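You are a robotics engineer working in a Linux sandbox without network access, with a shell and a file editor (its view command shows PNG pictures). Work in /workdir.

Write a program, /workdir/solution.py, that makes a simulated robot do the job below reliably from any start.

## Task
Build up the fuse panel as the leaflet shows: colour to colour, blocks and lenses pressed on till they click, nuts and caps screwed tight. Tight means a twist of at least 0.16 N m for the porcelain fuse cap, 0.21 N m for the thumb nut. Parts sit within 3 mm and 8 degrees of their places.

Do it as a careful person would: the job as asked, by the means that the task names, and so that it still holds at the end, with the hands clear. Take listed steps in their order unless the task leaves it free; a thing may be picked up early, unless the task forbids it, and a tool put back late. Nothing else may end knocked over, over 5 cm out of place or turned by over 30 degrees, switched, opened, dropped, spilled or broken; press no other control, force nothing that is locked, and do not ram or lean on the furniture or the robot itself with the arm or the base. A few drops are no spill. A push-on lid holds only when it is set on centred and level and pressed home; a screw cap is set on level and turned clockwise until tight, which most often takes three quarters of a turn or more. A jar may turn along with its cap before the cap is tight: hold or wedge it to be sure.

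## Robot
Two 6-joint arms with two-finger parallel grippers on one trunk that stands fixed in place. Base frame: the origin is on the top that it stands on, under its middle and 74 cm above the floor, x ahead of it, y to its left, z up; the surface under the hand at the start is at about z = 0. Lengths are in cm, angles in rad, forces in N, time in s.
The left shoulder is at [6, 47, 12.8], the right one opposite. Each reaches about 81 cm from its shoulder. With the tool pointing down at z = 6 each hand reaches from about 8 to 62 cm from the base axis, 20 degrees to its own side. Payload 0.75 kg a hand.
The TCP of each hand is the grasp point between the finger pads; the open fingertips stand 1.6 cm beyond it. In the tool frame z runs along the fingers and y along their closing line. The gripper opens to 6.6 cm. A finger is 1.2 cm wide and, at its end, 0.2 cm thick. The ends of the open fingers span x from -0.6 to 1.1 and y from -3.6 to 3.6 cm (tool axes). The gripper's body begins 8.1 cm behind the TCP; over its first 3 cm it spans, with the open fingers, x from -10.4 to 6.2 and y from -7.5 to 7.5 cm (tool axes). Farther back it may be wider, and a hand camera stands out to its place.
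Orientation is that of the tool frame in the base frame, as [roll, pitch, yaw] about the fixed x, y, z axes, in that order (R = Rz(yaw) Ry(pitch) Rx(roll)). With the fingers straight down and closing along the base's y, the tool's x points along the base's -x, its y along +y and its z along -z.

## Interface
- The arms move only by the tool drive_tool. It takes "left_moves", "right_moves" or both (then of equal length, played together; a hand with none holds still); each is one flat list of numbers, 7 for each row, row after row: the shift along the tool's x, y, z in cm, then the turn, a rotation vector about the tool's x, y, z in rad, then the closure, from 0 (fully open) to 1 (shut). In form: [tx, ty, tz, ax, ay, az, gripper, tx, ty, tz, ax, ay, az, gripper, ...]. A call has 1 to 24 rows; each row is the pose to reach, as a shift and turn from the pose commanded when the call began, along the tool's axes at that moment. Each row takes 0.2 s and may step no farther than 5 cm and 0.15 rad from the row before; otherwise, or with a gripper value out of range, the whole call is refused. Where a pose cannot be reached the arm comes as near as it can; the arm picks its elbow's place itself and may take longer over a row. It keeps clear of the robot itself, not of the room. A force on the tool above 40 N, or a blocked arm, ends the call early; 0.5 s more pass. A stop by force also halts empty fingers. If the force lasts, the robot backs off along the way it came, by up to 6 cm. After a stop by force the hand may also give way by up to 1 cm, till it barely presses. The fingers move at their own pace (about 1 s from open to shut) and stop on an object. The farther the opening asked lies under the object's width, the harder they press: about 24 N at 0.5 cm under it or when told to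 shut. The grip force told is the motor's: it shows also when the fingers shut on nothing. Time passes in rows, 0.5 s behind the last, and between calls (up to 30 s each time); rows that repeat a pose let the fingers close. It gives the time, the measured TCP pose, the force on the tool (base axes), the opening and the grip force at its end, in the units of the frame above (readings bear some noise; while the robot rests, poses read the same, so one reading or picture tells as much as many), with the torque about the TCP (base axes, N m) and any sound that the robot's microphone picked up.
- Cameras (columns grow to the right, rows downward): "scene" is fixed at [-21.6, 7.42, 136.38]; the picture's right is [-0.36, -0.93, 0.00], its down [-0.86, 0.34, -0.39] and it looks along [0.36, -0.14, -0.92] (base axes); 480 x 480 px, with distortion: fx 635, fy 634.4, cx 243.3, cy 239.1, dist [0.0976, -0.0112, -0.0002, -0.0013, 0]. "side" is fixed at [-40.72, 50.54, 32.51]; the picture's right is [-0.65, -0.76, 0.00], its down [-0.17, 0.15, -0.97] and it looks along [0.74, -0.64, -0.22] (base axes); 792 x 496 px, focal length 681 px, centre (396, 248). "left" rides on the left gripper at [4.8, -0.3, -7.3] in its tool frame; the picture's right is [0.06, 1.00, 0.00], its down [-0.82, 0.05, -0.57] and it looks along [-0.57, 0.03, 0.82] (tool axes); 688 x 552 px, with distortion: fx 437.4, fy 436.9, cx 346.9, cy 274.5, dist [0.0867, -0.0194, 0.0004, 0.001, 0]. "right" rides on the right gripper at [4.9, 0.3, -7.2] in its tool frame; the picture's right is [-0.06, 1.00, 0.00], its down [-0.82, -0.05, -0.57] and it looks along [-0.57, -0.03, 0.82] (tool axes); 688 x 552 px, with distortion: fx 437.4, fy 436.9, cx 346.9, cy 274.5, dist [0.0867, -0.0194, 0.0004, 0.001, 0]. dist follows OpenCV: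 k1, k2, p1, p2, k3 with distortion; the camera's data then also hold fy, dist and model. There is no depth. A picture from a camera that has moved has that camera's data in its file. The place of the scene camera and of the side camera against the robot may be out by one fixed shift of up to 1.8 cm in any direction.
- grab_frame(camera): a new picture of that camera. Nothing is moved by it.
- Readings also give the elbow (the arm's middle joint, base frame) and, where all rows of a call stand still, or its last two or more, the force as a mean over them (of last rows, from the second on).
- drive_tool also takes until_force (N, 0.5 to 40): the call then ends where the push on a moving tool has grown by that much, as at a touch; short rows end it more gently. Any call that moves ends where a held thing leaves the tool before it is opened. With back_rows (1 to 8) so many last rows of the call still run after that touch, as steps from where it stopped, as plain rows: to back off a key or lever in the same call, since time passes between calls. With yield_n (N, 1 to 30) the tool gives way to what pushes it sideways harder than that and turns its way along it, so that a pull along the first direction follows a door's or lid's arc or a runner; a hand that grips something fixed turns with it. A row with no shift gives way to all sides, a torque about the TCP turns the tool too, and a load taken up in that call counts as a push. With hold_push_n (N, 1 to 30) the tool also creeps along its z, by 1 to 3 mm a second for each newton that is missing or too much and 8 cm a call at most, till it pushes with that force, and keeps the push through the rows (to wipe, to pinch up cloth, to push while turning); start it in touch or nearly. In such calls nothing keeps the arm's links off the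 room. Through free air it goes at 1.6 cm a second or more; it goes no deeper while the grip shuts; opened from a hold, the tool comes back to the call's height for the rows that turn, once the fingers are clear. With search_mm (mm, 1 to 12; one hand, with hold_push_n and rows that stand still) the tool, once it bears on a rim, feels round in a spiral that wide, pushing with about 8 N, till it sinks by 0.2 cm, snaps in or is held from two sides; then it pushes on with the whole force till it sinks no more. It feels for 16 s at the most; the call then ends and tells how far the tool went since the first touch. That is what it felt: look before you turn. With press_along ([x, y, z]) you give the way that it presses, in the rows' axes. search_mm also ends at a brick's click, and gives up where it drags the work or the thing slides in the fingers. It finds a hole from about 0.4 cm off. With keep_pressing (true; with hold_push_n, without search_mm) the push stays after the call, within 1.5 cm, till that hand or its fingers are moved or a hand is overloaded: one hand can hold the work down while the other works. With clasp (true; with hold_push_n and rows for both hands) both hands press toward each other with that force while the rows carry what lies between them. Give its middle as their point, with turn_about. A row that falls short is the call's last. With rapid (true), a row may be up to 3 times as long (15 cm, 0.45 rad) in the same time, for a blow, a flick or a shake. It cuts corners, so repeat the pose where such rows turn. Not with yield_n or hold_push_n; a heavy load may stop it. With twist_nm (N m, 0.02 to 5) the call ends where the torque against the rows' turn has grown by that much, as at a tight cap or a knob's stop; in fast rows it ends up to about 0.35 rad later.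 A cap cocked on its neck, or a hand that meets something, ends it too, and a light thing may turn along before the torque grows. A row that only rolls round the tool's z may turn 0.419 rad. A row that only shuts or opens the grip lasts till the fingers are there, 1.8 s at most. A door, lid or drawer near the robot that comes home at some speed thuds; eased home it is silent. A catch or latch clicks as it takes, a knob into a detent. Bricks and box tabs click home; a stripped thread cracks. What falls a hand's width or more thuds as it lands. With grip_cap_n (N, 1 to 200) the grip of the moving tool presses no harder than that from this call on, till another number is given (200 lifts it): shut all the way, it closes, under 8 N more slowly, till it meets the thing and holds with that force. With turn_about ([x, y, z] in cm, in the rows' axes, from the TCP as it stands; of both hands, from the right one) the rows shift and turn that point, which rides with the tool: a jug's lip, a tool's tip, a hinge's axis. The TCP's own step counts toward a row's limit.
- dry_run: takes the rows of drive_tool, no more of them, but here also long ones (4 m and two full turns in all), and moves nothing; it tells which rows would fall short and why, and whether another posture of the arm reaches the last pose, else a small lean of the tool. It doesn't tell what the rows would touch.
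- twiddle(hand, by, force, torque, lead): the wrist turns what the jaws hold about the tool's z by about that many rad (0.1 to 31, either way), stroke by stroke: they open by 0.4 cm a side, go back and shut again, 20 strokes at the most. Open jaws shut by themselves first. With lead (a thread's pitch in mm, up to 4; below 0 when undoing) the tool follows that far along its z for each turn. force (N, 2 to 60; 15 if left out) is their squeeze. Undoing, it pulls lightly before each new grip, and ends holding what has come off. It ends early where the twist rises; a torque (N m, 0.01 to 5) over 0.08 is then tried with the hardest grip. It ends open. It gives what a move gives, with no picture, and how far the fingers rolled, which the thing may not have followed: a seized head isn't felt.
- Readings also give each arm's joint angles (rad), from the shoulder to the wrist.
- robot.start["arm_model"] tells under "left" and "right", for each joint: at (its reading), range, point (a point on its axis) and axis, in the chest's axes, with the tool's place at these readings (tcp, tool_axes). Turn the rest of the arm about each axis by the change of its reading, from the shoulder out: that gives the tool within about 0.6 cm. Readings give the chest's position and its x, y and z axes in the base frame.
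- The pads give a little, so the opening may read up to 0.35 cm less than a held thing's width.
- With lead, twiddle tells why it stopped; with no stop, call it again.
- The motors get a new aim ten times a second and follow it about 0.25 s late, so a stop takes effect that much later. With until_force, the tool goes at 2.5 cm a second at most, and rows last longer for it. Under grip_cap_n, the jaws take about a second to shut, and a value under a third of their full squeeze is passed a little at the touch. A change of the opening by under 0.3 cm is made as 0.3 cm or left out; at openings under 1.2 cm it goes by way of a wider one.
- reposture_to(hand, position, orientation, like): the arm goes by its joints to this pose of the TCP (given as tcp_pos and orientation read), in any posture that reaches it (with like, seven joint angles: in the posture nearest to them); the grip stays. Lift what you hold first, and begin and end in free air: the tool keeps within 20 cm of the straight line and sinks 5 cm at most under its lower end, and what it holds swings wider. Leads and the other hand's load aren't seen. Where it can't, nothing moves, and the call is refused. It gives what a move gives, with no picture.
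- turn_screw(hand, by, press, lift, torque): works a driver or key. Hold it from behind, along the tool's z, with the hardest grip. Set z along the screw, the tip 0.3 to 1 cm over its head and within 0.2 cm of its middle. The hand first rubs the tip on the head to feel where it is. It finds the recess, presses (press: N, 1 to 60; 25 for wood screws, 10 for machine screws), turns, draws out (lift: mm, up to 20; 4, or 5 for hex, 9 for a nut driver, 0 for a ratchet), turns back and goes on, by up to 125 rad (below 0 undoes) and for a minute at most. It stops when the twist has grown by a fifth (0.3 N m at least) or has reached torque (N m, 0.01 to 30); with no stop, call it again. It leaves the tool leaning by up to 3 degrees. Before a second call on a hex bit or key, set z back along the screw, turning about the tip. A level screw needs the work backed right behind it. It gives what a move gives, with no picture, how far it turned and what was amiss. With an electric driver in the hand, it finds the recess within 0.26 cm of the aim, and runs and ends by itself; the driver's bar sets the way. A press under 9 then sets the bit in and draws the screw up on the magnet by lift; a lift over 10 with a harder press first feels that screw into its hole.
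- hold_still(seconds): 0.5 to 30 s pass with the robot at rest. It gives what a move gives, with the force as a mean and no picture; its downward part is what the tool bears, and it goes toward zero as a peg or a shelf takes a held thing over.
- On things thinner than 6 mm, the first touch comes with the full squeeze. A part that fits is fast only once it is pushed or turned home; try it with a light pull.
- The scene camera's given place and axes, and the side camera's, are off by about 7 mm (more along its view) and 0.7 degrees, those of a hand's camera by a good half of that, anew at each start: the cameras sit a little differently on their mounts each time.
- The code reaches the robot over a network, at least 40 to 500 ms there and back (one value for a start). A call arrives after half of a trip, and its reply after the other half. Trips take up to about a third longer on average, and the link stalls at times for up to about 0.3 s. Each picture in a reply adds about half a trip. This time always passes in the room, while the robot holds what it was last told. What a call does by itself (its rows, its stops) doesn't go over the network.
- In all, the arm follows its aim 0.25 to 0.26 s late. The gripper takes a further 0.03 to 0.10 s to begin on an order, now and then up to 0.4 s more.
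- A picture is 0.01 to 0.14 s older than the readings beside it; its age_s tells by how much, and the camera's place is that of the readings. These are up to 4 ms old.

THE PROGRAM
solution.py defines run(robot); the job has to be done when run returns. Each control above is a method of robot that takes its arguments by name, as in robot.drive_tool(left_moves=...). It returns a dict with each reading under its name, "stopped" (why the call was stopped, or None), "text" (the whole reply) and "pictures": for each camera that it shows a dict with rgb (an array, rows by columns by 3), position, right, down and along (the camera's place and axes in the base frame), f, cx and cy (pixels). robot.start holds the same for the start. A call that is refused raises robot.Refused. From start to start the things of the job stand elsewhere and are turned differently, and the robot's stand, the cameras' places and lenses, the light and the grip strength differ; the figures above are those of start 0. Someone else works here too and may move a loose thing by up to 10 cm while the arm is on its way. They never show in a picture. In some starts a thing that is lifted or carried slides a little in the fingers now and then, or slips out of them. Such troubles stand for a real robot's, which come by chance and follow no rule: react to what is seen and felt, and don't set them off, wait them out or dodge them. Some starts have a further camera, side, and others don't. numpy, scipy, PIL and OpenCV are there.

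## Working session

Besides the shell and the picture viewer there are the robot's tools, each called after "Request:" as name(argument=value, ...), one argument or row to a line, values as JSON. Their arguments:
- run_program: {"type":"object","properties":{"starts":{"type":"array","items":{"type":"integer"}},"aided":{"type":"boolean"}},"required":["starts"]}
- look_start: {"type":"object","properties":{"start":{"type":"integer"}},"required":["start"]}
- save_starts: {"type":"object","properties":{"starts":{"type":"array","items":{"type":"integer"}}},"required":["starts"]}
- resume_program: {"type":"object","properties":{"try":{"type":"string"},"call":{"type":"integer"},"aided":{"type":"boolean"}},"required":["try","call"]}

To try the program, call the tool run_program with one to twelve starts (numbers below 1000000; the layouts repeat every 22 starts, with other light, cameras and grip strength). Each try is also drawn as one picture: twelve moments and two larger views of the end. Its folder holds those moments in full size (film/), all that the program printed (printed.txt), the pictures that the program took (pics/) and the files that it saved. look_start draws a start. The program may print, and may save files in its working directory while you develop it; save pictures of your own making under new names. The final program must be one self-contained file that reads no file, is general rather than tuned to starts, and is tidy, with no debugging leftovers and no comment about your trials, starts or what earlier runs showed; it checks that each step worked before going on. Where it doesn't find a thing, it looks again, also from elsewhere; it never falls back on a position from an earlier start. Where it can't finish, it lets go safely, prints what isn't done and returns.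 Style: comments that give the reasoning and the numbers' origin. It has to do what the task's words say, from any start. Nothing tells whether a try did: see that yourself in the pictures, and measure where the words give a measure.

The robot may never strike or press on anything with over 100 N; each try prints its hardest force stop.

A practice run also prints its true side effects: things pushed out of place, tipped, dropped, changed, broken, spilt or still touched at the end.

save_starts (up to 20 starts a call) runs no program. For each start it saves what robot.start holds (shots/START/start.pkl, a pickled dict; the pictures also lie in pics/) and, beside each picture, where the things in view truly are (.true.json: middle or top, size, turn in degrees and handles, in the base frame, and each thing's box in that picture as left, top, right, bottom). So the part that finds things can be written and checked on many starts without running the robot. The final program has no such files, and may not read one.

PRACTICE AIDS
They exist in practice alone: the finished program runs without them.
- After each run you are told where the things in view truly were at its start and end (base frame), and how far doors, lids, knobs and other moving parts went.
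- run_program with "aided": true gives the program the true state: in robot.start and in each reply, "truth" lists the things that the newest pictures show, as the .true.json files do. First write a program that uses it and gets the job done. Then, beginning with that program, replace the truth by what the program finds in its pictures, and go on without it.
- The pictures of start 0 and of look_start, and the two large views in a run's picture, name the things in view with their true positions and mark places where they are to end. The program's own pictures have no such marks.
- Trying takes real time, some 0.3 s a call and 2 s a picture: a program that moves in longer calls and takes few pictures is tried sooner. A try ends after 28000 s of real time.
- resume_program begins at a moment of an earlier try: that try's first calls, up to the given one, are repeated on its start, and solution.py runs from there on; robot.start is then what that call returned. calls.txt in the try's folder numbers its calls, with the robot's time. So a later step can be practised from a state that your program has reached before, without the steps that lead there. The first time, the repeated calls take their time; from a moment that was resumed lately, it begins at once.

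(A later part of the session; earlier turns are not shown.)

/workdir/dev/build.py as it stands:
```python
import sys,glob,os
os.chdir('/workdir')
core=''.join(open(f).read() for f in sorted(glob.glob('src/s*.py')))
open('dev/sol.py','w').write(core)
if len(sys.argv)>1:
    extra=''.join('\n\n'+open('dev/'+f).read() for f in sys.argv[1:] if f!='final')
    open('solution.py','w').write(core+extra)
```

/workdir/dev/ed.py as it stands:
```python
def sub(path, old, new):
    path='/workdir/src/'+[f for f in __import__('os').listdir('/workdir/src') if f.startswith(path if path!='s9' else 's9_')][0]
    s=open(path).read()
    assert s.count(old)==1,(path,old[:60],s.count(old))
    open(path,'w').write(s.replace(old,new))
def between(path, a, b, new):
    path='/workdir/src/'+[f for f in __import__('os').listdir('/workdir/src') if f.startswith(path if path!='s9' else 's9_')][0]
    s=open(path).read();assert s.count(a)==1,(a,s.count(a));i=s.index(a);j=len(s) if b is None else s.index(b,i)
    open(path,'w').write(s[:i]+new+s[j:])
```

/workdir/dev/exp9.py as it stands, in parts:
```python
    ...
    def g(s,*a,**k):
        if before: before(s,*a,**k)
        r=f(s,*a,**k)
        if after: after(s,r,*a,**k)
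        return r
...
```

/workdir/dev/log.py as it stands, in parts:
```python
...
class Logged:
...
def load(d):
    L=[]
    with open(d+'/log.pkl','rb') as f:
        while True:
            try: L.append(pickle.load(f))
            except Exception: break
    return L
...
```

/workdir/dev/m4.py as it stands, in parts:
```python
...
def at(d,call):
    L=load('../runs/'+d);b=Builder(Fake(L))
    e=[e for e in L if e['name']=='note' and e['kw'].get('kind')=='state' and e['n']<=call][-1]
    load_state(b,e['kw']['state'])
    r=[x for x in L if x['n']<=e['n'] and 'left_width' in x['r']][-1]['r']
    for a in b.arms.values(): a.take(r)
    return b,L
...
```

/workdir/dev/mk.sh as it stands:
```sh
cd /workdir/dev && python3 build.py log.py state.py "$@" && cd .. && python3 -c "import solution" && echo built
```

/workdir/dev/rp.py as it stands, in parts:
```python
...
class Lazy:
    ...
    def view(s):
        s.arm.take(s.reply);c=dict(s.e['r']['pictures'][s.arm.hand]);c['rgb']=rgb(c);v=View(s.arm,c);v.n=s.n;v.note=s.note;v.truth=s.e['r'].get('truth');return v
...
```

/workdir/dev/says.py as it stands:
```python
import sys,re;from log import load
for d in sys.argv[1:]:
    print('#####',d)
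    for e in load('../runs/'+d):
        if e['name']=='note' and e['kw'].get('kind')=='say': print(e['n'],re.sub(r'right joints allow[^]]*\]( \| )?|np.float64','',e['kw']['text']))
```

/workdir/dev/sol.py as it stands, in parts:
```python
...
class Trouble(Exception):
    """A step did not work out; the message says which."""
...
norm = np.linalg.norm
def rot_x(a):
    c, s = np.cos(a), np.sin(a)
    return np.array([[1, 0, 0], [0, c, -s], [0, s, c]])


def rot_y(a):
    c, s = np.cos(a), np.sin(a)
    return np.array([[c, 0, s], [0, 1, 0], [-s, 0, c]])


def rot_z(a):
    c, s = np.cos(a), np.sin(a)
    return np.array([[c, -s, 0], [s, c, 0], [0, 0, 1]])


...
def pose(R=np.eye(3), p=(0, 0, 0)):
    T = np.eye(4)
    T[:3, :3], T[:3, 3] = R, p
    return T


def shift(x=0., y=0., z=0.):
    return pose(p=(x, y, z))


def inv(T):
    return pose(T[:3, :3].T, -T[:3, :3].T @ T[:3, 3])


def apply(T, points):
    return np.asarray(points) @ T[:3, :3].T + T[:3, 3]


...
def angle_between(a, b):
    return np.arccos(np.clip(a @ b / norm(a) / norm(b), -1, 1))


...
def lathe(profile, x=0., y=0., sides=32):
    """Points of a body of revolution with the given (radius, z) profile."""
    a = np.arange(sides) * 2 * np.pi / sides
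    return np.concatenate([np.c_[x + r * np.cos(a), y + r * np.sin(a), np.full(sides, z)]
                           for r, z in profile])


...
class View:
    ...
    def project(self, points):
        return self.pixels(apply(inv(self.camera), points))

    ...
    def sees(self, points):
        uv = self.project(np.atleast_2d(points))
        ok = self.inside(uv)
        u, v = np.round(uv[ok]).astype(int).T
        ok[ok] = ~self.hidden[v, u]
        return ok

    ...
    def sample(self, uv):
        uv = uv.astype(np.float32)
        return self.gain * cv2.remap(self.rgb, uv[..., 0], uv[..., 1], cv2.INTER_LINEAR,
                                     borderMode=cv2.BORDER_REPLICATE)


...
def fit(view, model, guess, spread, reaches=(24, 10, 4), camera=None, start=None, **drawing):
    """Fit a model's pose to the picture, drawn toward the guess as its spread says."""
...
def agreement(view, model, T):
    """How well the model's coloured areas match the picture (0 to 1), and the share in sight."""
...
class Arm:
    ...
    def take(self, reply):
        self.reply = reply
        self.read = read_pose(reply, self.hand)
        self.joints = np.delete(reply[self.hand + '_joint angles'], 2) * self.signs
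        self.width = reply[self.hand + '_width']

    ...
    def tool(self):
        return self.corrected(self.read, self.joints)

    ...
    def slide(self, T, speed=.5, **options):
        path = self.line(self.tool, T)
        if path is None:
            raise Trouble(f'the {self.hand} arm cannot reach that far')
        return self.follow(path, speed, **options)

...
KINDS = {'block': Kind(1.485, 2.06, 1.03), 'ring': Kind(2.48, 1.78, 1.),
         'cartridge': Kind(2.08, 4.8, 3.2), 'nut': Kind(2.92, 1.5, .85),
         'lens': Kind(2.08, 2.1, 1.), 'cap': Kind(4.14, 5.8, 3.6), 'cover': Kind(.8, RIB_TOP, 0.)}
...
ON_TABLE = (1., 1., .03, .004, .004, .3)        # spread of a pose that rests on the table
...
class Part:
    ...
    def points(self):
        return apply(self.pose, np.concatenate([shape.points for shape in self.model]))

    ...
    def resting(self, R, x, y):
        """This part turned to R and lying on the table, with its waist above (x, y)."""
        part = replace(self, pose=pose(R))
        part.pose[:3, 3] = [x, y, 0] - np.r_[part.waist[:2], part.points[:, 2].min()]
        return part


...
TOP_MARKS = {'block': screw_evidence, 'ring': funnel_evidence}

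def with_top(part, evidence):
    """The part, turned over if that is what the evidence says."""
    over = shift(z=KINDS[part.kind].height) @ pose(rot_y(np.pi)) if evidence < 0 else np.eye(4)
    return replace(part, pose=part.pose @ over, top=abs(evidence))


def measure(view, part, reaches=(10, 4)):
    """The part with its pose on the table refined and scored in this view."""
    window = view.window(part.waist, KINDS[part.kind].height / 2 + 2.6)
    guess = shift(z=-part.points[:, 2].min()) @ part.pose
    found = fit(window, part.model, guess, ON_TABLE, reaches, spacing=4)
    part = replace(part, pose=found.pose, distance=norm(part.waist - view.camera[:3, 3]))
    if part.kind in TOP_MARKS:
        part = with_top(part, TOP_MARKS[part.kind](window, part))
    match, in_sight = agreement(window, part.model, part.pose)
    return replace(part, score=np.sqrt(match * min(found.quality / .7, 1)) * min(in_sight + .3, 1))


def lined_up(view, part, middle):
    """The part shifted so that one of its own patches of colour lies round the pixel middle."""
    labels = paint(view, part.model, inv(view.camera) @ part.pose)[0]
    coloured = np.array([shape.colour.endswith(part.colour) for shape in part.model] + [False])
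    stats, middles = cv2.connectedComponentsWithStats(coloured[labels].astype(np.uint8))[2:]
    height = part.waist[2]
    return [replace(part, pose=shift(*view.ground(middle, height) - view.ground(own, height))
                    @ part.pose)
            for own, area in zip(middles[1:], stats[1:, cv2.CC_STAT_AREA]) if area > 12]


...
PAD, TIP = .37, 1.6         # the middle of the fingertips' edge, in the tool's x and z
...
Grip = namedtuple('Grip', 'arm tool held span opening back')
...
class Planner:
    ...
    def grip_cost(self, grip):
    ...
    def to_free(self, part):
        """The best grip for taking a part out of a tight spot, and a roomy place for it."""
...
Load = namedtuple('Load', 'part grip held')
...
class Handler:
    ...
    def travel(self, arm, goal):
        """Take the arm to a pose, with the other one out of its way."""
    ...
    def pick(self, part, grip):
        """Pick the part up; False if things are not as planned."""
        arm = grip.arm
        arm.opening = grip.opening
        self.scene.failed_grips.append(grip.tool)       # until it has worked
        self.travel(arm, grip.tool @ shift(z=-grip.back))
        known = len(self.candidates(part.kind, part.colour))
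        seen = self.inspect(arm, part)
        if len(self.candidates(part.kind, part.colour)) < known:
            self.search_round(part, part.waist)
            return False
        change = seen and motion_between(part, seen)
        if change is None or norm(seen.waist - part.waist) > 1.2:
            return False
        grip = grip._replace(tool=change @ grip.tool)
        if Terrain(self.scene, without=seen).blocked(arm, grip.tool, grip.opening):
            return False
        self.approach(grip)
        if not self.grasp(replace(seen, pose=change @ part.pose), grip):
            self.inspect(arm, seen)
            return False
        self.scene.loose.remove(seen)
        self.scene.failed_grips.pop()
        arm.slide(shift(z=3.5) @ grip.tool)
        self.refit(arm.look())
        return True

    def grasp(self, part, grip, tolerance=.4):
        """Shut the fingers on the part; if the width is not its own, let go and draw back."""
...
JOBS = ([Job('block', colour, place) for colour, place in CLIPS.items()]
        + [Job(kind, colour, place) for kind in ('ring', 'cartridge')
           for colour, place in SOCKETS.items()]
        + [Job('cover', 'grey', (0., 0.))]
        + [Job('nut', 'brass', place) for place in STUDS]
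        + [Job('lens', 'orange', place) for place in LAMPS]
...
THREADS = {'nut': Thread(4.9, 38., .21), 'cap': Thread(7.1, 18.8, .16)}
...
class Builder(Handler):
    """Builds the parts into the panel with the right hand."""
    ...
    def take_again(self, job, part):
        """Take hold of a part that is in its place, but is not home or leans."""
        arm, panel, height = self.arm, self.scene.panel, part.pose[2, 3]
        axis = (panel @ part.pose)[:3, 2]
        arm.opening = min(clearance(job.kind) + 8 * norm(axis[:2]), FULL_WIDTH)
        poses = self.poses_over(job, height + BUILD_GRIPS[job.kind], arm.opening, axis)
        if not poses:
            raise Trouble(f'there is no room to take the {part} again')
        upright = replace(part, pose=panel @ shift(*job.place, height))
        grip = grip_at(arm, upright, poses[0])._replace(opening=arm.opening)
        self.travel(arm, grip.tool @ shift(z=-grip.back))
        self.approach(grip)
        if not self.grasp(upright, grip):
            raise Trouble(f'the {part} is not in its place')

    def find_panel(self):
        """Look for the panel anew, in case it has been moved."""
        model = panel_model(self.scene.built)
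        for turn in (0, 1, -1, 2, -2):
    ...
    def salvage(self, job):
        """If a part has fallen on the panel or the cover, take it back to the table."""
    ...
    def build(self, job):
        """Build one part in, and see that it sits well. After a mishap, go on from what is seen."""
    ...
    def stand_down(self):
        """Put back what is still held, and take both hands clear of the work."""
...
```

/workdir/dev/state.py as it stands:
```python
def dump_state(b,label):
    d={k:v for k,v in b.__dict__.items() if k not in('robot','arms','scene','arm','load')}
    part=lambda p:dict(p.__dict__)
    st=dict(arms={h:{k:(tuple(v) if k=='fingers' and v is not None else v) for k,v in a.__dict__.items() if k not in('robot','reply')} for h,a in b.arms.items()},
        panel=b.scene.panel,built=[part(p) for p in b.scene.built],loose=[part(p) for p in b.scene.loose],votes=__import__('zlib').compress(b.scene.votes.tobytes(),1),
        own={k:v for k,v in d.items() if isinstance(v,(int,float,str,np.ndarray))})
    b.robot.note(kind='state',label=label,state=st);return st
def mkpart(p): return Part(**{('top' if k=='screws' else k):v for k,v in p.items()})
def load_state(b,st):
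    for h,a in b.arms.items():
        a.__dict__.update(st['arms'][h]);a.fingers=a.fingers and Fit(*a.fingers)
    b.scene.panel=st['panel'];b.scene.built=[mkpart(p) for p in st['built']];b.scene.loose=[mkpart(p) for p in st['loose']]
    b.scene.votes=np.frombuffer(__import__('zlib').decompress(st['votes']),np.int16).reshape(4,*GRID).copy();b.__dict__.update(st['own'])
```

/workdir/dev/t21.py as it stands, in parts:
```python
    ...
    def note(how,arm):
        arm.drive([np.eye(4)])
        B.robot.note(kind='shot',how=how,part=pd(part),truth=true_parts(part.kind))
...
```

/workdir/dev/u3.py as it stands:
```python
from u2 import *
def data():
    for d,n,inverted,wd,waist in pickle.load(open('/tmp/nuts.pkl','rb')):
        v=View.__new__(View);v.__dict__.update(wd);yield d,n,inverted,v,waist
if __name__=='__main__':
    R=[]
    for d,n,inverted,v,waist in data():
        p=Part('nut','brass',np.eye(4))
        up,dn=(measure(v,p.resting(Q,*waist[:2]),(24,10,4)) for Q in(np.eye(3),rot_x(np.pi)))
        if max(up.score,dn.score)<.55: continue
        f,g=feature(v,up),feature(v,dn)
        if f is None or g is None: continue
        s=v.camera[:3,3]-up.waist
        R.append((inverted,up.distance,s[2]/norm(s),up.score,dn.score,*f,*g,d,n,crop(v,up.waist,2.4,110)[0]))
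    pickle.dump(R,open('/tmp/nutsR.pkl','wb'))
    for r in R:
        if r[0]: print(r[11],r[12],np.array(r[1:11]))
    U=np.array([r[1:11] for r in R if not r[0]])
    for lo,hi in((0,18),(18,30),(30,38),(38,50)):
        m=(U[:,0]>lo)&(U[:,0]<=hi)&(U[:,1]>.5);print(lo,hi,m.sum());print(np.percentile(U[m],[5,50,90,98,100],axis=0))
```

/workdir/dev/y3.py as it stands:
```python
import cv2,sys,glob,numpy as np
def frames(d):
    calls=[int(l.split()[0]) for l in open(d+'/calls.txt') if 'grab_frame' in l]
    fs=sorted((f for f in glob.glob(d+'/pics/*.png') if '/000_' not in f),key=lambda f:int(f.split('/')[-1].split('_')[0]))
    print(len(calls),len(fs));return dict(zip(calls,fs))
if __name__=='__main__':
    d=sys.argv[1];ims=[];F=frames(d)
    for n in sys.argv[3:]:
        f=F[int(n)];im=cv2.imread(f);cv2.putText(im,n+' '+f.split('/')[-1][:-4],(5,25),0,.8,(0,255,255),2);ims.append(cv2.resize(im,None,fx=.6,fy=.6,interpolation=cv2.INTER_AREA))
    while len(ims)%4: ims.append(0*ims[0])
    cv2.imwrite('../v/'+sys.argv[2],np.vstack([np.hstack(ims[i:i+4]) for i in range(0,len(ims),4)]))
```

View /workdir/v/u1.png

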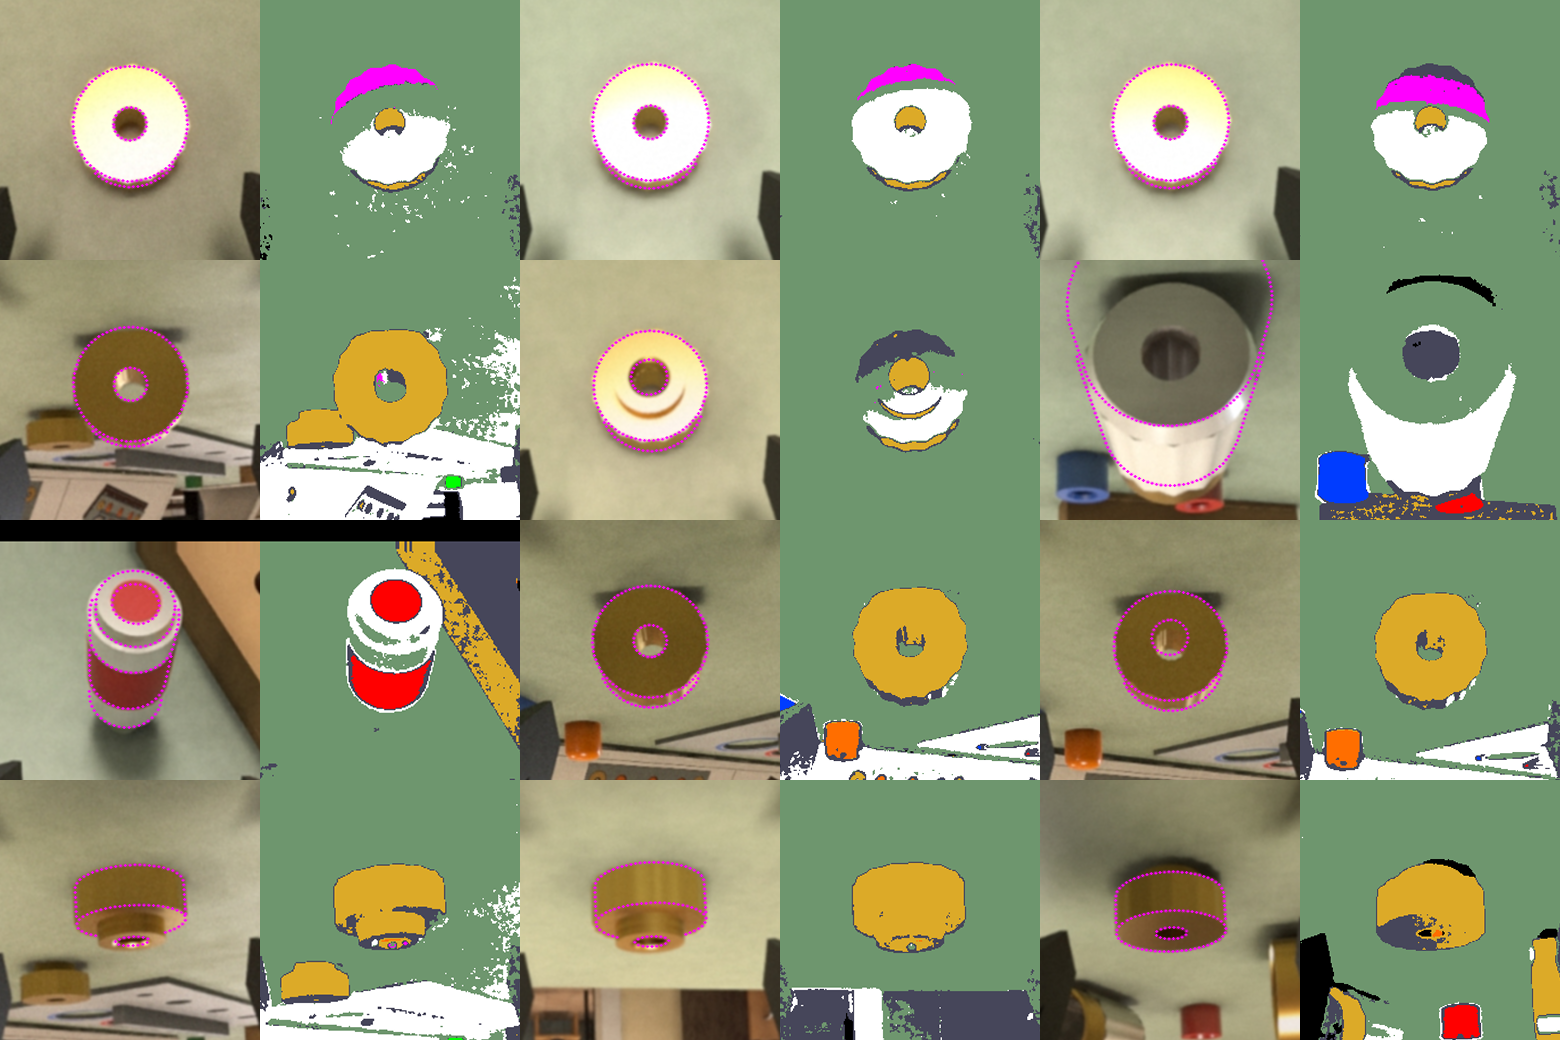

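```bash
cd /workdir/dev; cat > e61.py <<'EOF'
from ed import *
between('s5','def measure(view','def lined_up','''def shows_wrong_end(view, nut):
    """Whether a standing nut, seen from above and not too far off, is the other way up.

    Outward from its hole, an upright nut's top is evenly shaded to within 14 %.
    The collar of one that is upside down upsets that by 24 % and more.
    """
    upright, sight = nut.upright, view.camera[:3, 3] - nut.waist
    face = apply(nut.pose, lathe([(r, 1.5 if upright else .5) for r in np.linspace(.6, 1.2, 9)]))
    if (abs(nut.pose[2, 2]) < .9 or nut.distance > 30 or angle_between(sight, Z) > .8
            or not view.sees(face).all()):
        return False
    shade = np.log(view.sample(view.project(face).reshape(9, -1, 2)).sum(2) + 30)
    uneven = abs(shade - np.linspace(shade[0], shade[-1], 9)).max(0)
    return (np.percentile(uneven, 75) > .18) == upright


def measure(view, part, reaches=(10, 4)):
    """The part with its pose on the table refined and scored in this view."""
    def fitted(part):
        guess = shift(z=-part.points[:, 2].min()) @ part.pose
        found = fit(window, part.model, guess, ON_TABLE, reaches, spacing=4)
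        return replace(part, pose=found.pose), found.quality

    window = view.window(part.waist, KINDS[part.kind].height / 2 + 2.6)
    part, quality = fitted(replace(part, distance=norm(part.waist - view.camera[:3, 3])))
    if part.kind == 'nut' and shows_wrong_end(window, part):
        part, quality = fitted(turned_over(part))
    if part.kind in TOP_MARKS:
        part = with_top(part, TOP_MARKS[part.kind](window, part))
    match, in_sight = agreement(window, part.model, part.pose)
    return replace(part, score=np.sqrt(match * min(quality / .7, 1)) * min(in_sight + .3, 1))


''')
between('s5','def with_top(','def shows_wrong_end','''def turned_over(part):
    return replace(part, pose=part.pose @ shift(z=KINDS[part.kind].height) @ pose(rot_y(np.pi)))


def with_top(part, evidence):
    """The part, turned over if that is what the evidence says."""
    return replace(turned_over(part) if evidence < 0 else part, top=abs(evidence))


''')
EOF
PYTHONPATH=. python3 e61.py; python3 build.py; cat > u5.py <<'EOF'
from u3 import *
from collections import Counter
C=Counter()
for d,n,inverted,v,waist in data():
    p=Part('nut','brass',np.eye(4))
    up,dn=(measure(v,p.resting(Q,*waist[:2]),(24,10,4)) for Q in(np.eye(3),rot_x(np.pi)))
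    if max(up.score,dn.score)<.55: continue
    s=v.camera[:3,3]-up.waist;best=max((up,dn),key=lambda p:p.trust)
    C[inverted,'near' if up.distance<18 else 'mid' if up.distance<30 else 'far',bool(s[2]/norm(s)>.7),bool(up.upright),bool(dn.upright),bool(best.upright)]+=1
for k in sorted(C): print(k,C[k])
EOF
python3 u5.py; sed -n 130,262p ../keep/020_start95/calls.txt | awk '{printf "%s:%s%s ", $1,$2,($4=="grab_frame"?"G":"")}'
```

```text
(False, 'far', False, True, False, True) 73
(False, 'far', True, True, False, True) 43
(False, 'mid', True, True, True, True) 11
(False, 'near', False, True, False, True) 3
(False, 'near', True, True, True, True) 68
(True, 'far', False, True, False, False) 1
(True, 'far', False, True, False, True) 5
(True, 'far', True, True, False, True) 9
(True, 'mid', True, False, False, False) 9
(True, 'near', True, False, False, False) 12
130:275.9G 131:278.3 132:279.9 133:281.1 134:283.1 135:283.3G 136:288.5 137:288.8G 138:291.4 139:293.2 140:294.6 141:296.0 142:297.7 143:298.0G 144:303.0 145:305.1 146:305.4G 147:309.2 148:310.1 149:314.9 150:317.3 151:320.9 152:321.2G 153:323.8 154:324.0G 155:327.7 156:328.0G 157:331.7 158:332.0G 159:335.7 160:339.3 161:341.1 162:341.4G 163:343.9 164:344.2G 165:347.0 166:347.3G 167:352.9 168:353.1G 169:358.1 170:360.9 171:361.2G 172:364.8 173:366.8 174:367.0G 175:371.5 176:371.8G 177:377.1 178:379.9 179:380.2G 180:384.4 181:384.7G 182:389.1 183:389.4G 184:394.4 185:397.2 186:397.4G 187:400.3 188:403.4 189:404.8 190:406.2 191:408.1 192:411.6 193:413.1 194:413.4G 195:418.9 196:419.1G 197:424.1 198:426.9 199:427.1G 200:430.9 201:433.4 202:433.6G 203:438.1 204:438.3G 205:443.4 206:446.1 207:446.4G 208:450.7 209:451.0G 210:455.4 211:455.7G 212:460.8 213:463.6 214:463.8G 215:469.0 216:472.8 217:475.9 218:477.3 219:478.6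 220:480.4 221:485.4 222:487.2 223:487.4G 224:492.9 225:493.1G 226:498.1 227:500.9 228:501.2G 229:502.9 230:505.4 231:507.4 232:508.7 233:510.3 234:511.6 235:513.0 236:515.0 237:518.5 238:520.1 239:520.3G 240:525.8 241:526.1G 242:531.1 243:533.8 244:534.1G 245:535.9 246:537.3 247:538.7 248:540.1 249:542.4 250:544.3 251:545.8 252:547.1 253:548.5 254:549.9 255:551.3 256:553.3 257:556.8 258:558.3 259:558.5G 260:564.1 261:564.4G 262:569.4 
```

```bash
cd /workdir/dev; python3 y3.py ../keep/020_start95 y3.png 143 146 152 154 156 158 162 164 171 194 223 228
```

```text
94 94
```

View /workdir/v/y3.png

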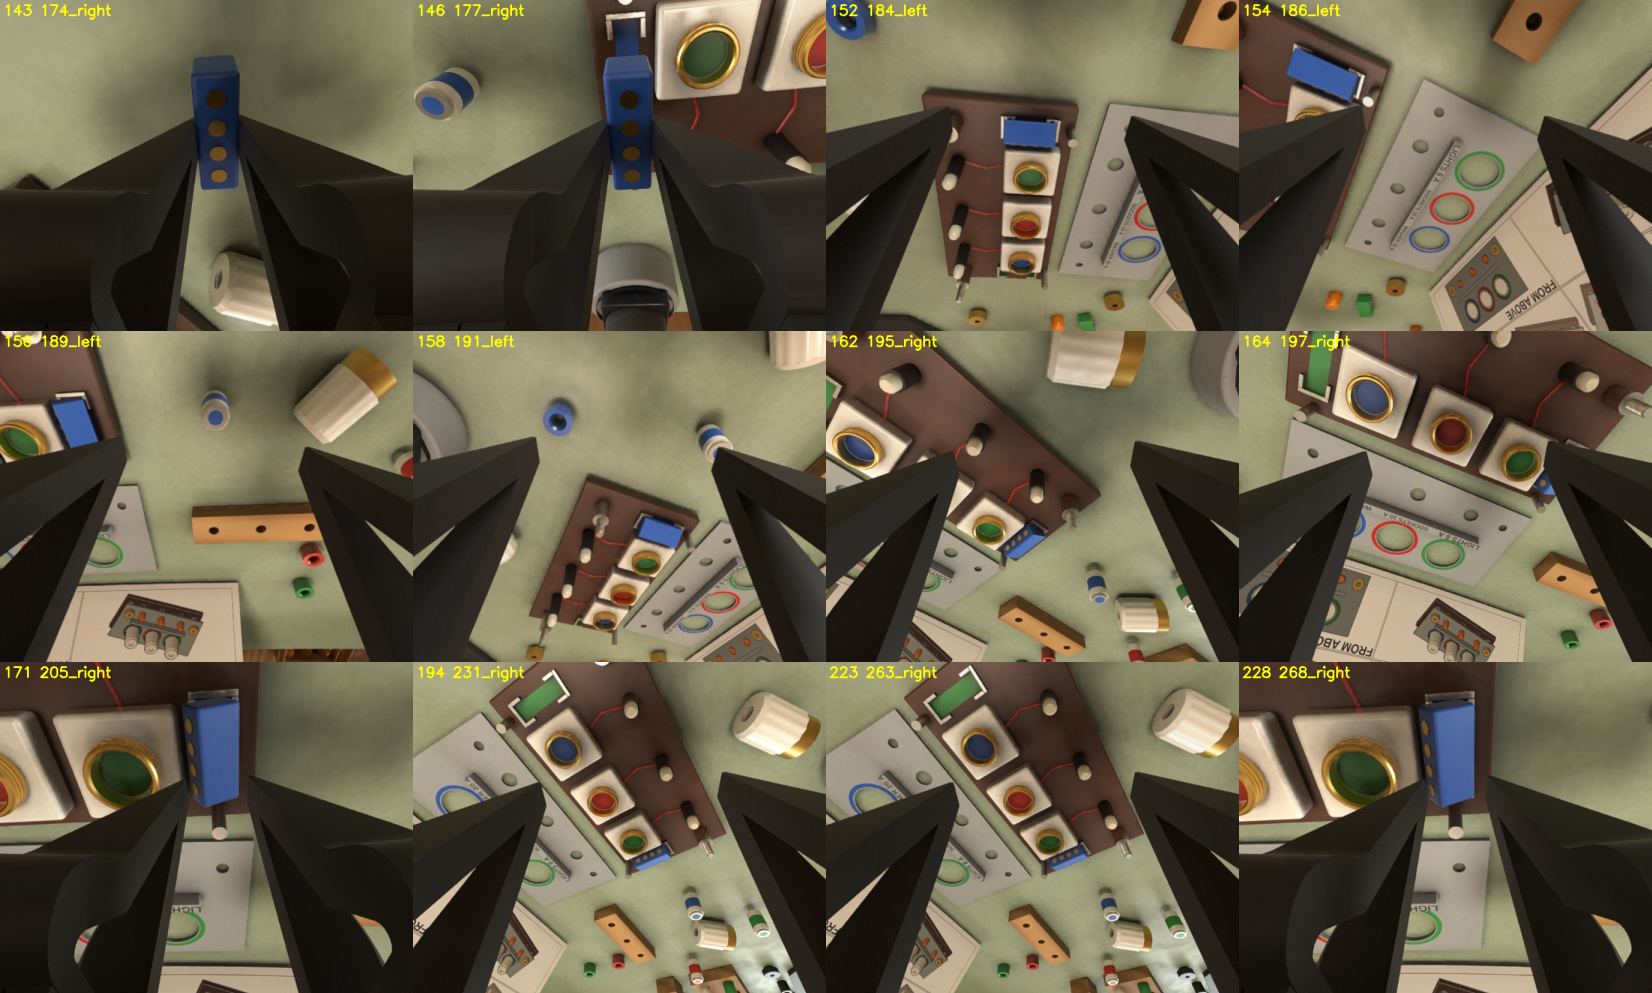

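```bash
cd /workdir/dev; python3 says.py 021_start95 | grep "@@" | head -4; cat > t22.py <<'EOF'
def run(robot):
    global B
    robot=Logged(robot)
    try:
        r=robot.start;st=pickle.load(open(glob.glob('/workdir/states/%s_*.pkl'%STATE)[0],'rb'))
        r['pictures']={h:dict(right=X,down=Y,along=Z,position=Z) for h in('left','right')}
        B=Builder(robot);load_state(B,st);B.robot.note(kind='state',label='resumed',state=st)
        for a in B.arms.values(): a.take(r)
        if st['load']: p,g,h=st['load'];B.load=Load(mkpart(p),Grip(B.arms[g[0]],*g[1:]),mkpart(h))
        def once(): del B.make_room; raise Trouble('test')
        B.make_room=once
        for job in JOBS[st['job']:][:COUNT]:
            B.build(job);print('built',job,B.arm.heard)
        B.stand_down()
    except Exception: print(traceback.format_exc()[-900:])
EOF
```

```text
95 @@ job ('block', 'blue') call 95 t 187.8
142 @@ install ('block', 'blue') call 142 t 303.2
159 @@ job ('block', 'green') call 159 t 336.6
205 @@ install ('block', 'green') call 205 t 424.6
```

```bash
cd /workdir/dev; ls ../states | grep "^303\.2"; echo "STATE='303.2';COUNT=1;TRIES=3" > c9.py; sh mk.sh exp9.py t22.py c9.py
```

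```text
303.2_5.24_-22.30.pkl
built
```

Request:
resume_program(
  try="020_start95",
  call=147,
  aided=true,
)

```text
start 95: the program ran to its end; ended at 489 s after 75 calls; force stops 0; side effects: none; picture: runs/024_start95/film.png
truly, at the start (base frame, cm): fuse panel middle [23.5, -10.6, 3.0], turned -88.0 degrees; cover plate middle [39.5, -10.0, 0.9], turned -90.0 degrees; green gauge ring middle [50.1, 22.7, 0.9], turned 64.0 degrees; green fuse cartridge middle [17.3, 19.5, 2.4], turned 25.0 degrees; red gauge ring middle [43.5, 22.7, 0.9], turned 70.0 degrees; red fuse cartridge middle [30.7, 28.8, 2.4], turned -144.0 degrees; blue gauge ring middle [11.9, 6.9, 0.9], turned 19.0 degrees; blue fuse cartridge middle [24.4, 11.3, 2.4], turned -76.0 degrees; blue terminal block middle [6.3, -20.7, 0.8], turned -146.0 degrees; green terminal block middle [40.0, -35.8, 0.8], turned -154.0 degrees; thumb nut middle [42.4, -28.4, 0.8], turned 29.0 degrees; thumb nut middle [21.5, -35.5, 0.8], turned 75.0 degrees; lamp lens middle [4.3, -31.2, 1.1], turned 6.0 degrees; lamp lens middle [51.1, -40.5, 1.1], turned 12.0 degrees; lamp lens middle [34.9, -35.9, 1.1], turned -45.0 degrees; porcelain fuse cap middle [24.5, 21.0, 2.1], turned -42.0 degrees
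truly, at the end (base frame, cm): fuse panel middle [23.5, -10.6, 3.0], turned -88.0 degrees; cover plate middle [39.5, -10.0, 0.9], turned -90.0 degrees; green gauge ring middle [50.1, 22.7, 0.9], turned 64.0 degrees; green fuse cartridge middle [17.3, 19.5, 2.4], turned 25.0 degrees; red gauge ring middle [43.5, 22.7, 0.9], turned 70.0 degrees; red fuse cartridge middle [30.7, 28.8, 2.4], turned -144.0 degrees; blue gauge ring middle [11.9, 6.9, 0.9], turned 19.0 degrees; blue fuse cartridge middle [24.4, 11.3, 2.4], turned -76.0 degrees; blue terminal block middle [25.7, 0.2, 2.6], turned 92.0 degrees; green terminal block middle [40.0, -35.8, 0.8], turned -154.0 degrees; thumb nut middle [42.4, -28.4, 0.8], turned 29.0 degrees; thumb nut middle [21.5, -35.5, 0.8], turned 75.0 degrees; lamp lens middle [4.3, -31.2, 1.1], turned 6.0 degrees; lamp lens middle [51.1, -40.5, 1.1], turned 12.0 degrees; lamp lens middle [34.9, -35.9, 1.1], turned -45.0 degrees; porcelain fuse cap middle [24.5, 21.0, 2.1], turned -42.0 degrees
trouble: test
trouble: the blue block could not be taken off the panel
trouble: the blue block could not be taken off the panel
Traceback (most recent call last):
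  File "solution.py", line 2703, in run
    B.build(job);print('built',job,B.arm.heard)
    ~~~~~~~^^^^^
  File "solution.py", line 2598, in g
    r=f(s,*a,**k)
  File "solution.py", line 2493, in build
    self.salvage(job)
    ~~~~~~~~~~~~^^^^^
  File "solution.py", line 2598, in g
    r=f(s,*a,**k)
  File "solution.py", line 2435, in salvage
    raise Trouble(f'the {part} could not be taken off the panel')
<run_path>.Trouble: the blue block could not be taken off the panel
```

```bash
cd /workdir/dev; python3 says.py 024_start95 | cut -c1-330; python3 - <<'EOF'
from log import load
L=load('../runs/024_start95')
for e in L:
    if e['n'] in(0,1,30) and e['r'].get('truth'): print(e['n'],[t for t in e['r']['truth'] if 'blue term' in t['name']],e['r'].get('right_width'),e['r'].get('text','')[-300:])
EOF
```

```text
##### 024_start95
0 TROUBLE test ['_run_code', '<module>', 'run', 'build', 'once']
1  search block blue [25.13  0.56]
17  empty_hands
21  seated block [-0.14  0.09  1.52] tilt 0.9 q 0.40 False truth ([(array([ 0.08, -0.02]), 62, [1.4, 3.8])], [23.5, -10.6], -88.0)
24  seated block [-0.27 -0.04 -0.12] tilt 2.0 q 0.32 True truth ([(array([ 0.08, -0.02]), 62, [1.4, 3.8])], [23.5, -10.6], -88.0)
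24  salvage block
26    set_opening 6.60  tips [-0.3  -2.48 17.51] tilt 0.3 q6 0.023 F [0.3, 0.2, -0.3] tw -0.029 w 6.59/0 
39  stray ('blue block', array([-10.57,   2.55,   3.04]), array([ 0.07, -1.  ,  0.  ]), '0.79') truth ([(array([-10.72,   2.58]), 62, [1.4, 3.8])], [23.5, -10.6], -88.0)
42    slide 0.30 {'until_force': 10} tips [-10.61   3.1    3.16] tilt 0.4 q6 -1.258 F [-0.3, 0.5, 1.3] tw 0.010 w 2.89/0 
43    set_opening 0.00  tips [-10.23   3.12   3.75] tilt 0.8 q6 -1.257 F [-0.3, -0.7, 4.9] tw 0.001 w 0.00/25 
44    set_opening 2.90  tips [-10.25   3.1    3.77] tilt 0.7 q6 -1.257 F [0.8, 0.1, -0.2] tw 0.009 w 2.89/0 
45    slide  tips [-10.91   3.08   5.84] tilt 1.8 q6 -1.257 F [2.1, -4.7, 0.2] tw -0.019 w 2.89/0 
45 TROUBLE the blue block could not be taken off the panel ['<module>', 'run', 'build', 'salvage']
45  empty_hands
50  seated block [-0.15  0.14  1.56] tilt 1.4 q 0.39 False truth ([(array([ 0.08, -0.02]), 62, [1.4, 3.7])], [23.5, -10.6], -88.0)
53  seated block [-0.27 -0.06 -0.05] tilt 2.1 q 0.33 True truth ([(array([ 0.08, -0.02]), 62, [1.4, 3.7])], [23.5, -10.6], -88.0)
53  salvage block
55    set_opening 6.60  tips [-0.36 -2.63 17.44] tilt 0.4 q6 0.026 F [1.2, 2.3, 0.0] tw -0.010 w 6.59/0 
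68  stray ('blue block', array([-10.59,   2.54,   2.96]), array([-0.08,  1.  ,  0.  ]), '0.77') truth ([(array([-10.72,   2.58]), 62, [1.4, 3.7])], [23.5, -10.6], -88.0)
72    slide 0.30 {'until_force': 10} tips [-10.53   2.35   3.16] tilt 0.2 q6 1.866 F [-0.2, -0.2, 0.1] tw 0.030 w 2.89/0 
73    set_opening 0.00  tips [-10.19   2.35   3.72] tilt 1.1 q6 1.868 F [0.7, -0.7, 3.8] tw 0.000 w 0.00/26 
74    set_opening 2.90  tips [-10.2    2.34   3.74] tilt 1.1 q6 1.868 F [0.0, 1.5, -0.2] tw 0.038 w 2.89/0 
75    slide  tips [-10.96   2.11   5.8 ] tilt 1.9 q6 1.862 F [0.2, -0.5, -1.6] tw 0.010 w 2.89/0 
75 TROUBLE the blue block could not be taken off the panel ['<module>', 'run', 'build', 'salvage']
0 [{'name': 'blue terminal block', 'centre': [25.7, 0.2, 2.6], 'size': [1.5, 4.6, 2.1], 'yaw': 92.0, 'tilt': 62, 'foot_top_z': [1.4, 3.8]}] 0.0 right_elbow: [14.6, -25.92, 33.19]
right joints allow a turn about the tool's z of: [5.061, -1.047]
chest position: [0.0, 0.0, 12.8]
chest axes: [[1.0, 0.0, 0.0], [0.0, 1.0, 0.0], [0.0, 0.0, 1.0]]
stopped in row 8 (right hand): the held thing left the tool; the commanded pose is now the measured one
1 [{'name': 'blue terminal block', 'centre': [25.7, 0.2, 2.6], 'size': [1.5, 4.6, 2.1], 'yaw': 92.0, 'tilt': 62, 'foot_top_z': [1.4, 3.8]}] 0.0 idth: 0.0
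right_finger_force: 26.0
right_joint angles: [1.185, 0.646, 0.0, 1.201, 0.009, 1.311, -1.995]
right_elbow: [14.6, -25.92, 33.19]
right joints allow a turn about the tool's z of: [5.061, -1.047]
chest position: [0.0, 0.0, 12.8]
chest axes: [[1.0, 0.0, 0.0], [0.0, 1.0, 0.0], [0.0, 0.0, 1.0]]
30 [{'name': 'blue terminal block', 'centre': [25.7, 0.2, 2.6], 'size': [1.5, 4.6, 2.1], 'yaw': 92.0, 'tilt': 62, 'foot_top_z': [1.4, 3.8]}] 6.59 _width: 6.59
right_finger_force: 0.0
right_joint angles: [1.25, 0.377, 0.0, 1.169, -0.01, 1.599, 0.815]
right_elbow: [11.21, -31.31, 38.49]
right joints allow a turn about the tool's z of: [2.094, -3.84]
chest position: [0.0, 0.0, 12.8]
chest axes: [[1.0, 0.0, 0.0], [0.0, 1.0, 0.0], [0.0, 0.0, 1.0]]
```

```bash
cd /workdir/dev; cat > u6.py <<'EOF'
from m4 import *
import sys
b,L=at('024_start95',0)
b.scene.built=[]
for w,ax in (([-10.57,2.55,3.04],[.07,-1,0]),):
    P=b.scene.panel
    z=np.array(ax)/norm(ax);R=np.array([Z,np.cross(z,Z),z]).T
    part=Part('block','blue',pose(R));part.pose[:3,3]=apply(P,w)-part.waist
    print(np.ptp(part.points,axis=0))
    for k in range(5):
        pl=Planner(b.scene,b.arms,None);m=pl.to_free(part)
        if not m: print(None);break
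        g=m.grip;T=inv(P)@g.tool
        print(g.arm.hand,'cost %.2f'%pl.grip_cost(g),'tips',apply(T,[PAD,0,TIP]),'closing',T[:3,1],'open %.2f'%g.opening)
        b.scene.failed_grips+=[g.tool,g.tool@pose(rot_z(np.pi))]
EOF
python3 u6.py
```

```text
Traceback (most recent call last):
  File "/workdir/dev/u6.py", line 3, in <module>
    b,L=at('024_start95',0)
        ~~^^^^^^^^^^^^^^^^^
  File "/workdir/dev/m4.py", line 3, in at
    L=load('../runs/'+d);b=Builder(Fake(L))
                           ~~~~~~~^^^^^^^^^
  File "/workdir/dev/sol.py", line 2119, in __init__
    super().__init__(robot)
    ~~~~~~~~~~~~~~~~^^^^^^^
  File "/workdir/dev/sol.py", line 1747, in __init__
    self.arms = {hand: Arm(robot, hand) for hand in ('right', 'left')}
                       ~~~^^^^^^^^^^^^^
  File "/workdir/dev/sol.py", line 712, in __init__
    self.given_mount = inv(self.read) @ camera_pose(robot.start['pictures'][hand])
                                                    ~~~~~~~~~~~~~~~~~~~~~~~^^^^^^
KeyError: 'right'
```

```bash
cd /workdir/dev; sed -i "s/at('024_start95',0)/at('021_start95',142)/" u6.py; python3 u6.py
```

```text
[4.72 2.37 1.49]
left cost 0.78 tips [-10.55   2.55   3.24] closing [-1.   -0.03  0.  ] open 2.90
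left cost 0.42 tips [-10.57   2.55   3.54] closing [-0.03  1.   -0.  ] open 5.40
left cost 2.78 tips [-10.55   2.55   3.24] closing [-1.   -0.03  0.  ] open 2.90
left cost 2.42 tips [-10.57   2.55   3.54] closing [-0.03  1.   -0.  ] open 5.40
left cost 4.78 tips [-10.55   2.55   3.24] closing [-1.   -0.03  0.  ] open 2.90
```

```bash
cd /workdir/dev; cat > e62.py <<'EOF'
from ed import *
sub('s9','''        self.scene.failed_grips.append(grip.tool)
        arm.opening = grip.opening
        self.travel(arm, grip.tool @ shift(z=-grip.back))
        arm.slide(grip.tool, .3, until_force=10)
''','''        # If the fingers slip off a part that lies aslant, the next grip is to be across this one.
        self.scene.failed_grips += [grip.tool, grip.tool @ pose(rot_z(np.pi))]
        arm.opening = grip.opening
        self.travel(arm, grip.tool @ shift(z=-grip.back))
        # The plan keeps a margin from the panel, so the fingers feel their way a little deeper.
        deeper = min(apply(grip.tool, TIP * Z)[2] - part.waist[2] + .6, .7)
        arm.slide(grip.tool @ shift(z=deeper), .3, until_force=8)
''')
sub('s9','''        if not self.grasp(upright, grip):
            raise Trouble(f'the {part} is not in its place')
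''','''        if not self.grasp(upright, grip):
            del self.scene.built[JOBS.index(job):]
            if job.kind not in THREADS:     # it may lie across its place
                self.salvage(job)
            raise Trouble(f'the {part} is not in its place')
''')
EOF
PYTHONPATH=. python3 e62.py; echo "STATE='303.2';COUNT=1" > c9.py; sh mk.sh exp9.py t22.py c9.py
```

```text
built
```

Request:
resume_program(
  try="020_start95",
  call=147,
  aided=true,
)

```text
start 95: the program ran to its end; ended at 399 s after 44 calls; force stops 0; side effects: none; picture: runs/025_start95/film.png
truly, at the start (base frame, cm): fuse panel middle [23.5, -10.6, 3.0], turned -88.0 degrees; cover plate middle [39.5, -10.0, 0.9], turned -90.0 degrees; green gauge ring middle [50.1, 22.7, 0.9], turned 64.0 degrees; green fuse cartridge middle [17.3, 19.5, 2.4], turned 25.0 degrees; red gauge ring middle [43.5, 22.7, 0.9], turned 70.0 degrees; red fuse cartridge middle [30.7, 28.8, 2.4], turned -144.0 degrees; blue gauge ring middle [11.9, 6.9, 0.9], turned 19.0 degrees; blue fuse cartridge middle [24.4, 11.3, 2.4], turned -76.0 degrees; blue terminal block middle [6.3, -20.7, 0.8], turned -146.0 degrees; green terminal block middle [40.0, -35.8, 0.8], turned -154.0 degrees; thumb nut middle [42.4, -28.4, 0.8], turned 29.0 degrees; thumb nut middle [21.5, -35.5, 0.8], turned 75.0 degrees; lamp lens middle [4.3, -31.2, 1.1], turned 6.0 degrees; lamp lens middle [51.1, -40.5, 1.1], turned 12.0 degrees; lamp lens middle [34.9, -35.9, 1.1], turned -45.0 degrees; porcelain fuse cap middle [24.5, 21.0, 2.1], turned -42.0 degrees
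truly, at the end (base frame, cm): fuse panel middle [23.5, -10.6, 3.0], turned -88.0 degrees; cover plate middle [39.5, -10.0, 0.9], turned -90.0 degrees; green gauge ring middle [50.1, 22.7, 0.9], turned 64.0 degrees; green fuse cartridge middle [17.3, 19.5, 2.4], turned 25.0 degrees; red gauge ring middle [43.5, 22.7, 0.9], turned 70.0 degrees; red fuse cartridge middle [30.7, 28.8, 2.4], turned -144.0 degrees; blue gauge ring middle [11.9, 6.9, 0.9], turned 19.0 degrees; blue fuse cartridge middle [24.4, 11.3, 2.4], turned -76.0 degrees; blue terminal block middle [25.7, 0.3, 2.6], turned 92.0 degrees; green terminal block middle [40.0, -35.8, 0.8], turned -154.0 degrees; thumb nut middle [42.4, -28.4, 0.8], turned 29.0 degrees; thumb nut middle [21.5, -35.5, 0.8], turned 75.0 degrees; lamp lens middle [4.3, -31.2, 1.1], turned 6.0 degrees; lamp lens middle [51.1, -40.5, 1.1], turned 12.0 degrees; lamp lens middle [34.9, -35.9, 1.1], turned -45.0 degrees; porcelain fuse cap middle [24.5, 21.0, 2.1], turned -42.0 degrees
trouble: test
built Job(kind='block', colour='blue', place=(-10.8, 2.6)) snap
```

```bash
cd /workdir/dev; python3 says.py 025_start95 | cut -c1-260
```

```text
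##### 025_start95
0 TROUBLE test ['_run_code', '<module>', 'run', 'build', 'once']
4  refit [ 0.38 -0.    3.  ] [ 0.64  2.82 -0.07] 0.56 w 1.37
9  inspect right blue block [  4.9  -22.31   1.03] 0.90 -> (array([-0.01, -0.03, -0.03]), '0.88 up 1.0 top 8.6')
9  empty_hands
14  seated block [ 0.07 -0.02 -0.88] tilt 0.4 q 0.00 True truth ([], [23.5, -10.6], -88.0)
17  seated block [ 0.05 -0.12 -0.54] tilt 0.5 q 0.00 True truth ([], [23.5, -10.6], -88.0)
17  choose blue block cost 0.1 right tilt 0 None
19  inspect right blue block [  4.89 -22.34   1.  ] 0.88 -> (array([-0.01, -0.02,  0.01]), '0.88 up 1.0 top 10.6')
26  refit [ 0.37 -0.    2.65] [-1.    1.39  0.74] 0.54 w 1.37
26  picked blue block True
26 @@ install ('block', 'blue') call 26 t 358.7
29  refit [ 0.39 -0.    2.9 ] [ 0.12  2.52 -0.41] 0.57 w 1.37
29  aim [-0.5   0.47 -0.13  0.01 -0.02 -0.06] 0.82 357
30    slide 0.30 {'until_force': 12} part [-10.87   2.65   2.43] tilt 0.1 q6 -1.991 F [0.0, -1.5, 0.4] tw 0.050 w 1.37/33 
31    settle 0.05  part [-10.8    2.56   2.42] tilt 0.2 q6 -1.988 F [-0.7, -1.6, -0.5] tw 0.060 w 1.37/32 
32    slide 0.20 {'until_force': 8} part [-10.79   2.62   1.59] tilt 0.1 q6 -1.988 F [-1.4, -3.1, 3.1] tw 0.080 w 1.37/32 
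33    press 10.00 1.20  part [-10.86   2.69   1.57] tilt 0.3 q6 -1.988 F [-2.5, -4.3, 14.4] tw -0.069 w 1.37/33 
34    press 13.00 1.20  part [-10.86   2.69   1.56] tilt 0.3 q6 -1.988 F [-1.3, -1.7, 13.3] tw -0.069 w 1.37/33 
35    press 16.00 1.20  part [-10.86   2.7    1.56] tilt 0.7 q6 -1.988 F [-1.5, -2.5, 16.6] tw -0.068 w 1.37/33 
36    press 19.00 1.20  part [-10.88   2.71   1.56] tilt 1.0 q6 -1.988 F [-1.2, -5.0, 19.7] tw -0.048 w 1.37/33 
37    press 22.00 1.20  part [-10.83   2.66   1.44] tilt 1.4 q6 -1.986 F [-2.4, -6.5, 22.8] tw 0.023 w 1.41/33 heard: snap
38    press 1.50 1.00  part [-10.81   2.64   1.43] tilt 0.3 q6 -1.988 F [-2.2, -6.3, 1.0] tw -0.011 w 1.37/34 
39    set_opening 2.29  tips [-10.78   2.28   2.74] tilt 0.4 q6 -1.988 F [0.6, 0.9, -0.3] tw 0.010 w 2.29/0 
40    slide 0.30  tips [-10.59   2.12   6.28] tilt 1.2 q6 -1.984 F [-1.9, -2.9, -2.0] tw 0.010 w 2.29/0 
40  fasten block False -> True
42  seated block [0.   0.12 0.13] tilt 0.7 q 0.72 True truth ([(array([-0.02, -0.02]), 0, [1.5, 3.6])], [23.5, -10.6], -88.0)
42  empty_hands
```

Request:
resume_program(
  try="020_start95",
  call=150,
  aided=true,
)

```text
start 95: the program ran to its end; ended at 402 s after 44 calls; force stops 0; side effects: none; picture: runs/026_start95/film.png
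truly, at the start (base frame, cm): fuse panel middle [23.5, -10.6, 3.0], turned -88.0 degrees; cover plate middle [39.5, -10.0, 0.9], turned -90.0 degrees; green gauge ring middle [50.1, 22.7, 0.9], turned 64.0 degrees; green fuse cartridge middle [17.3, 19.5, 2.4], turned 25.0 degrees; red gauge ring middle [43.5, 22.7, 0.9], turned 70.0 degrees; red fuse cartridge middle [30.7, 28.8, 2.4], turned -144.0 degrees; blue gauge ring middle [11.9, 6.9, 0.9], turned 19.0 degrees; blue fuse cartridge middle [24.4, 11.3, 2.4], turned -76.0 degrees; blue terminal block middle [6.3, -20.7, 0.8], turned -146.0 degrees; green terminal block middle [40.0, -35.8, 0.8], turned -154.0 degrees; thumb nut middle [42.4, -28.4, 0.8], turned 29.0 degrees; thumb nut middle [21.5, -35.5, 0.8], turned 75.0 degrees; lamp lens middle [4.3, -31.2, 1.1], turned 6.0 degrees; lamp lens middle [51.1, -40.5, 1.1], turned 12.0 degrees; lamp lens middle [34.9, -35.9, 1.1], turned -45.0 degrees; porcelain fuse cap middle [24.5, 21.0, 2.1], turned -42.0 degrees
truly, at the end (base frame, cm): fuse panel middle [23.5, -10.6, 3.0], turned -88.0 degrees; cover plate middle [39.5, -10.0, 0.9], turned -90.0 degrees; green gauge ring middle [50.1, 22.7, 0.9], turned 64.0 degrees; green fuse cartridge middle [17.3, 19.5, 2.4], turned 25.0 degrees; red gauge ring middle [43.5, 22.7, 0.9], turned 70.0 degrees; red fuse cartridge middle [30.7, 28.8, 2.4], turned -144.0 degrees; blue gauge ring middle [11.9, 6.9, 0.9], turned 19.0 degrees; blue fuse cartridge middle [24.4, 11.3, 2.4], turned -76.0 degrees; blue terminal block middle [25.7, 0.3, 2.6], turned -88.0 degrees; green terminal block middle [40.0, -35.8, 0.8], turned -154.0 degrees; thumb nut middle [42.4, -28.4, 0.8], turned 29.0 degrees; thumb nut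 middle [21.5, -35.5, 0.8], turned 75.0 degrees; lamp lens middle [4.3, -31.2, 1.1], turned 6.0 degrees; lamp lens middle [51.1, -40.5, 1.1], turned 12.0 degrees; lamp lens middle [34.9, -35.9, 1.1], turned -45.0 degrees; porcelain fuse cap middle [24.5, 21.0, 2.1], turned -42.0 degrees
trouble: test
built Job(kind='block', colour='blue', place=(-10.8, 2.6)) snap
```

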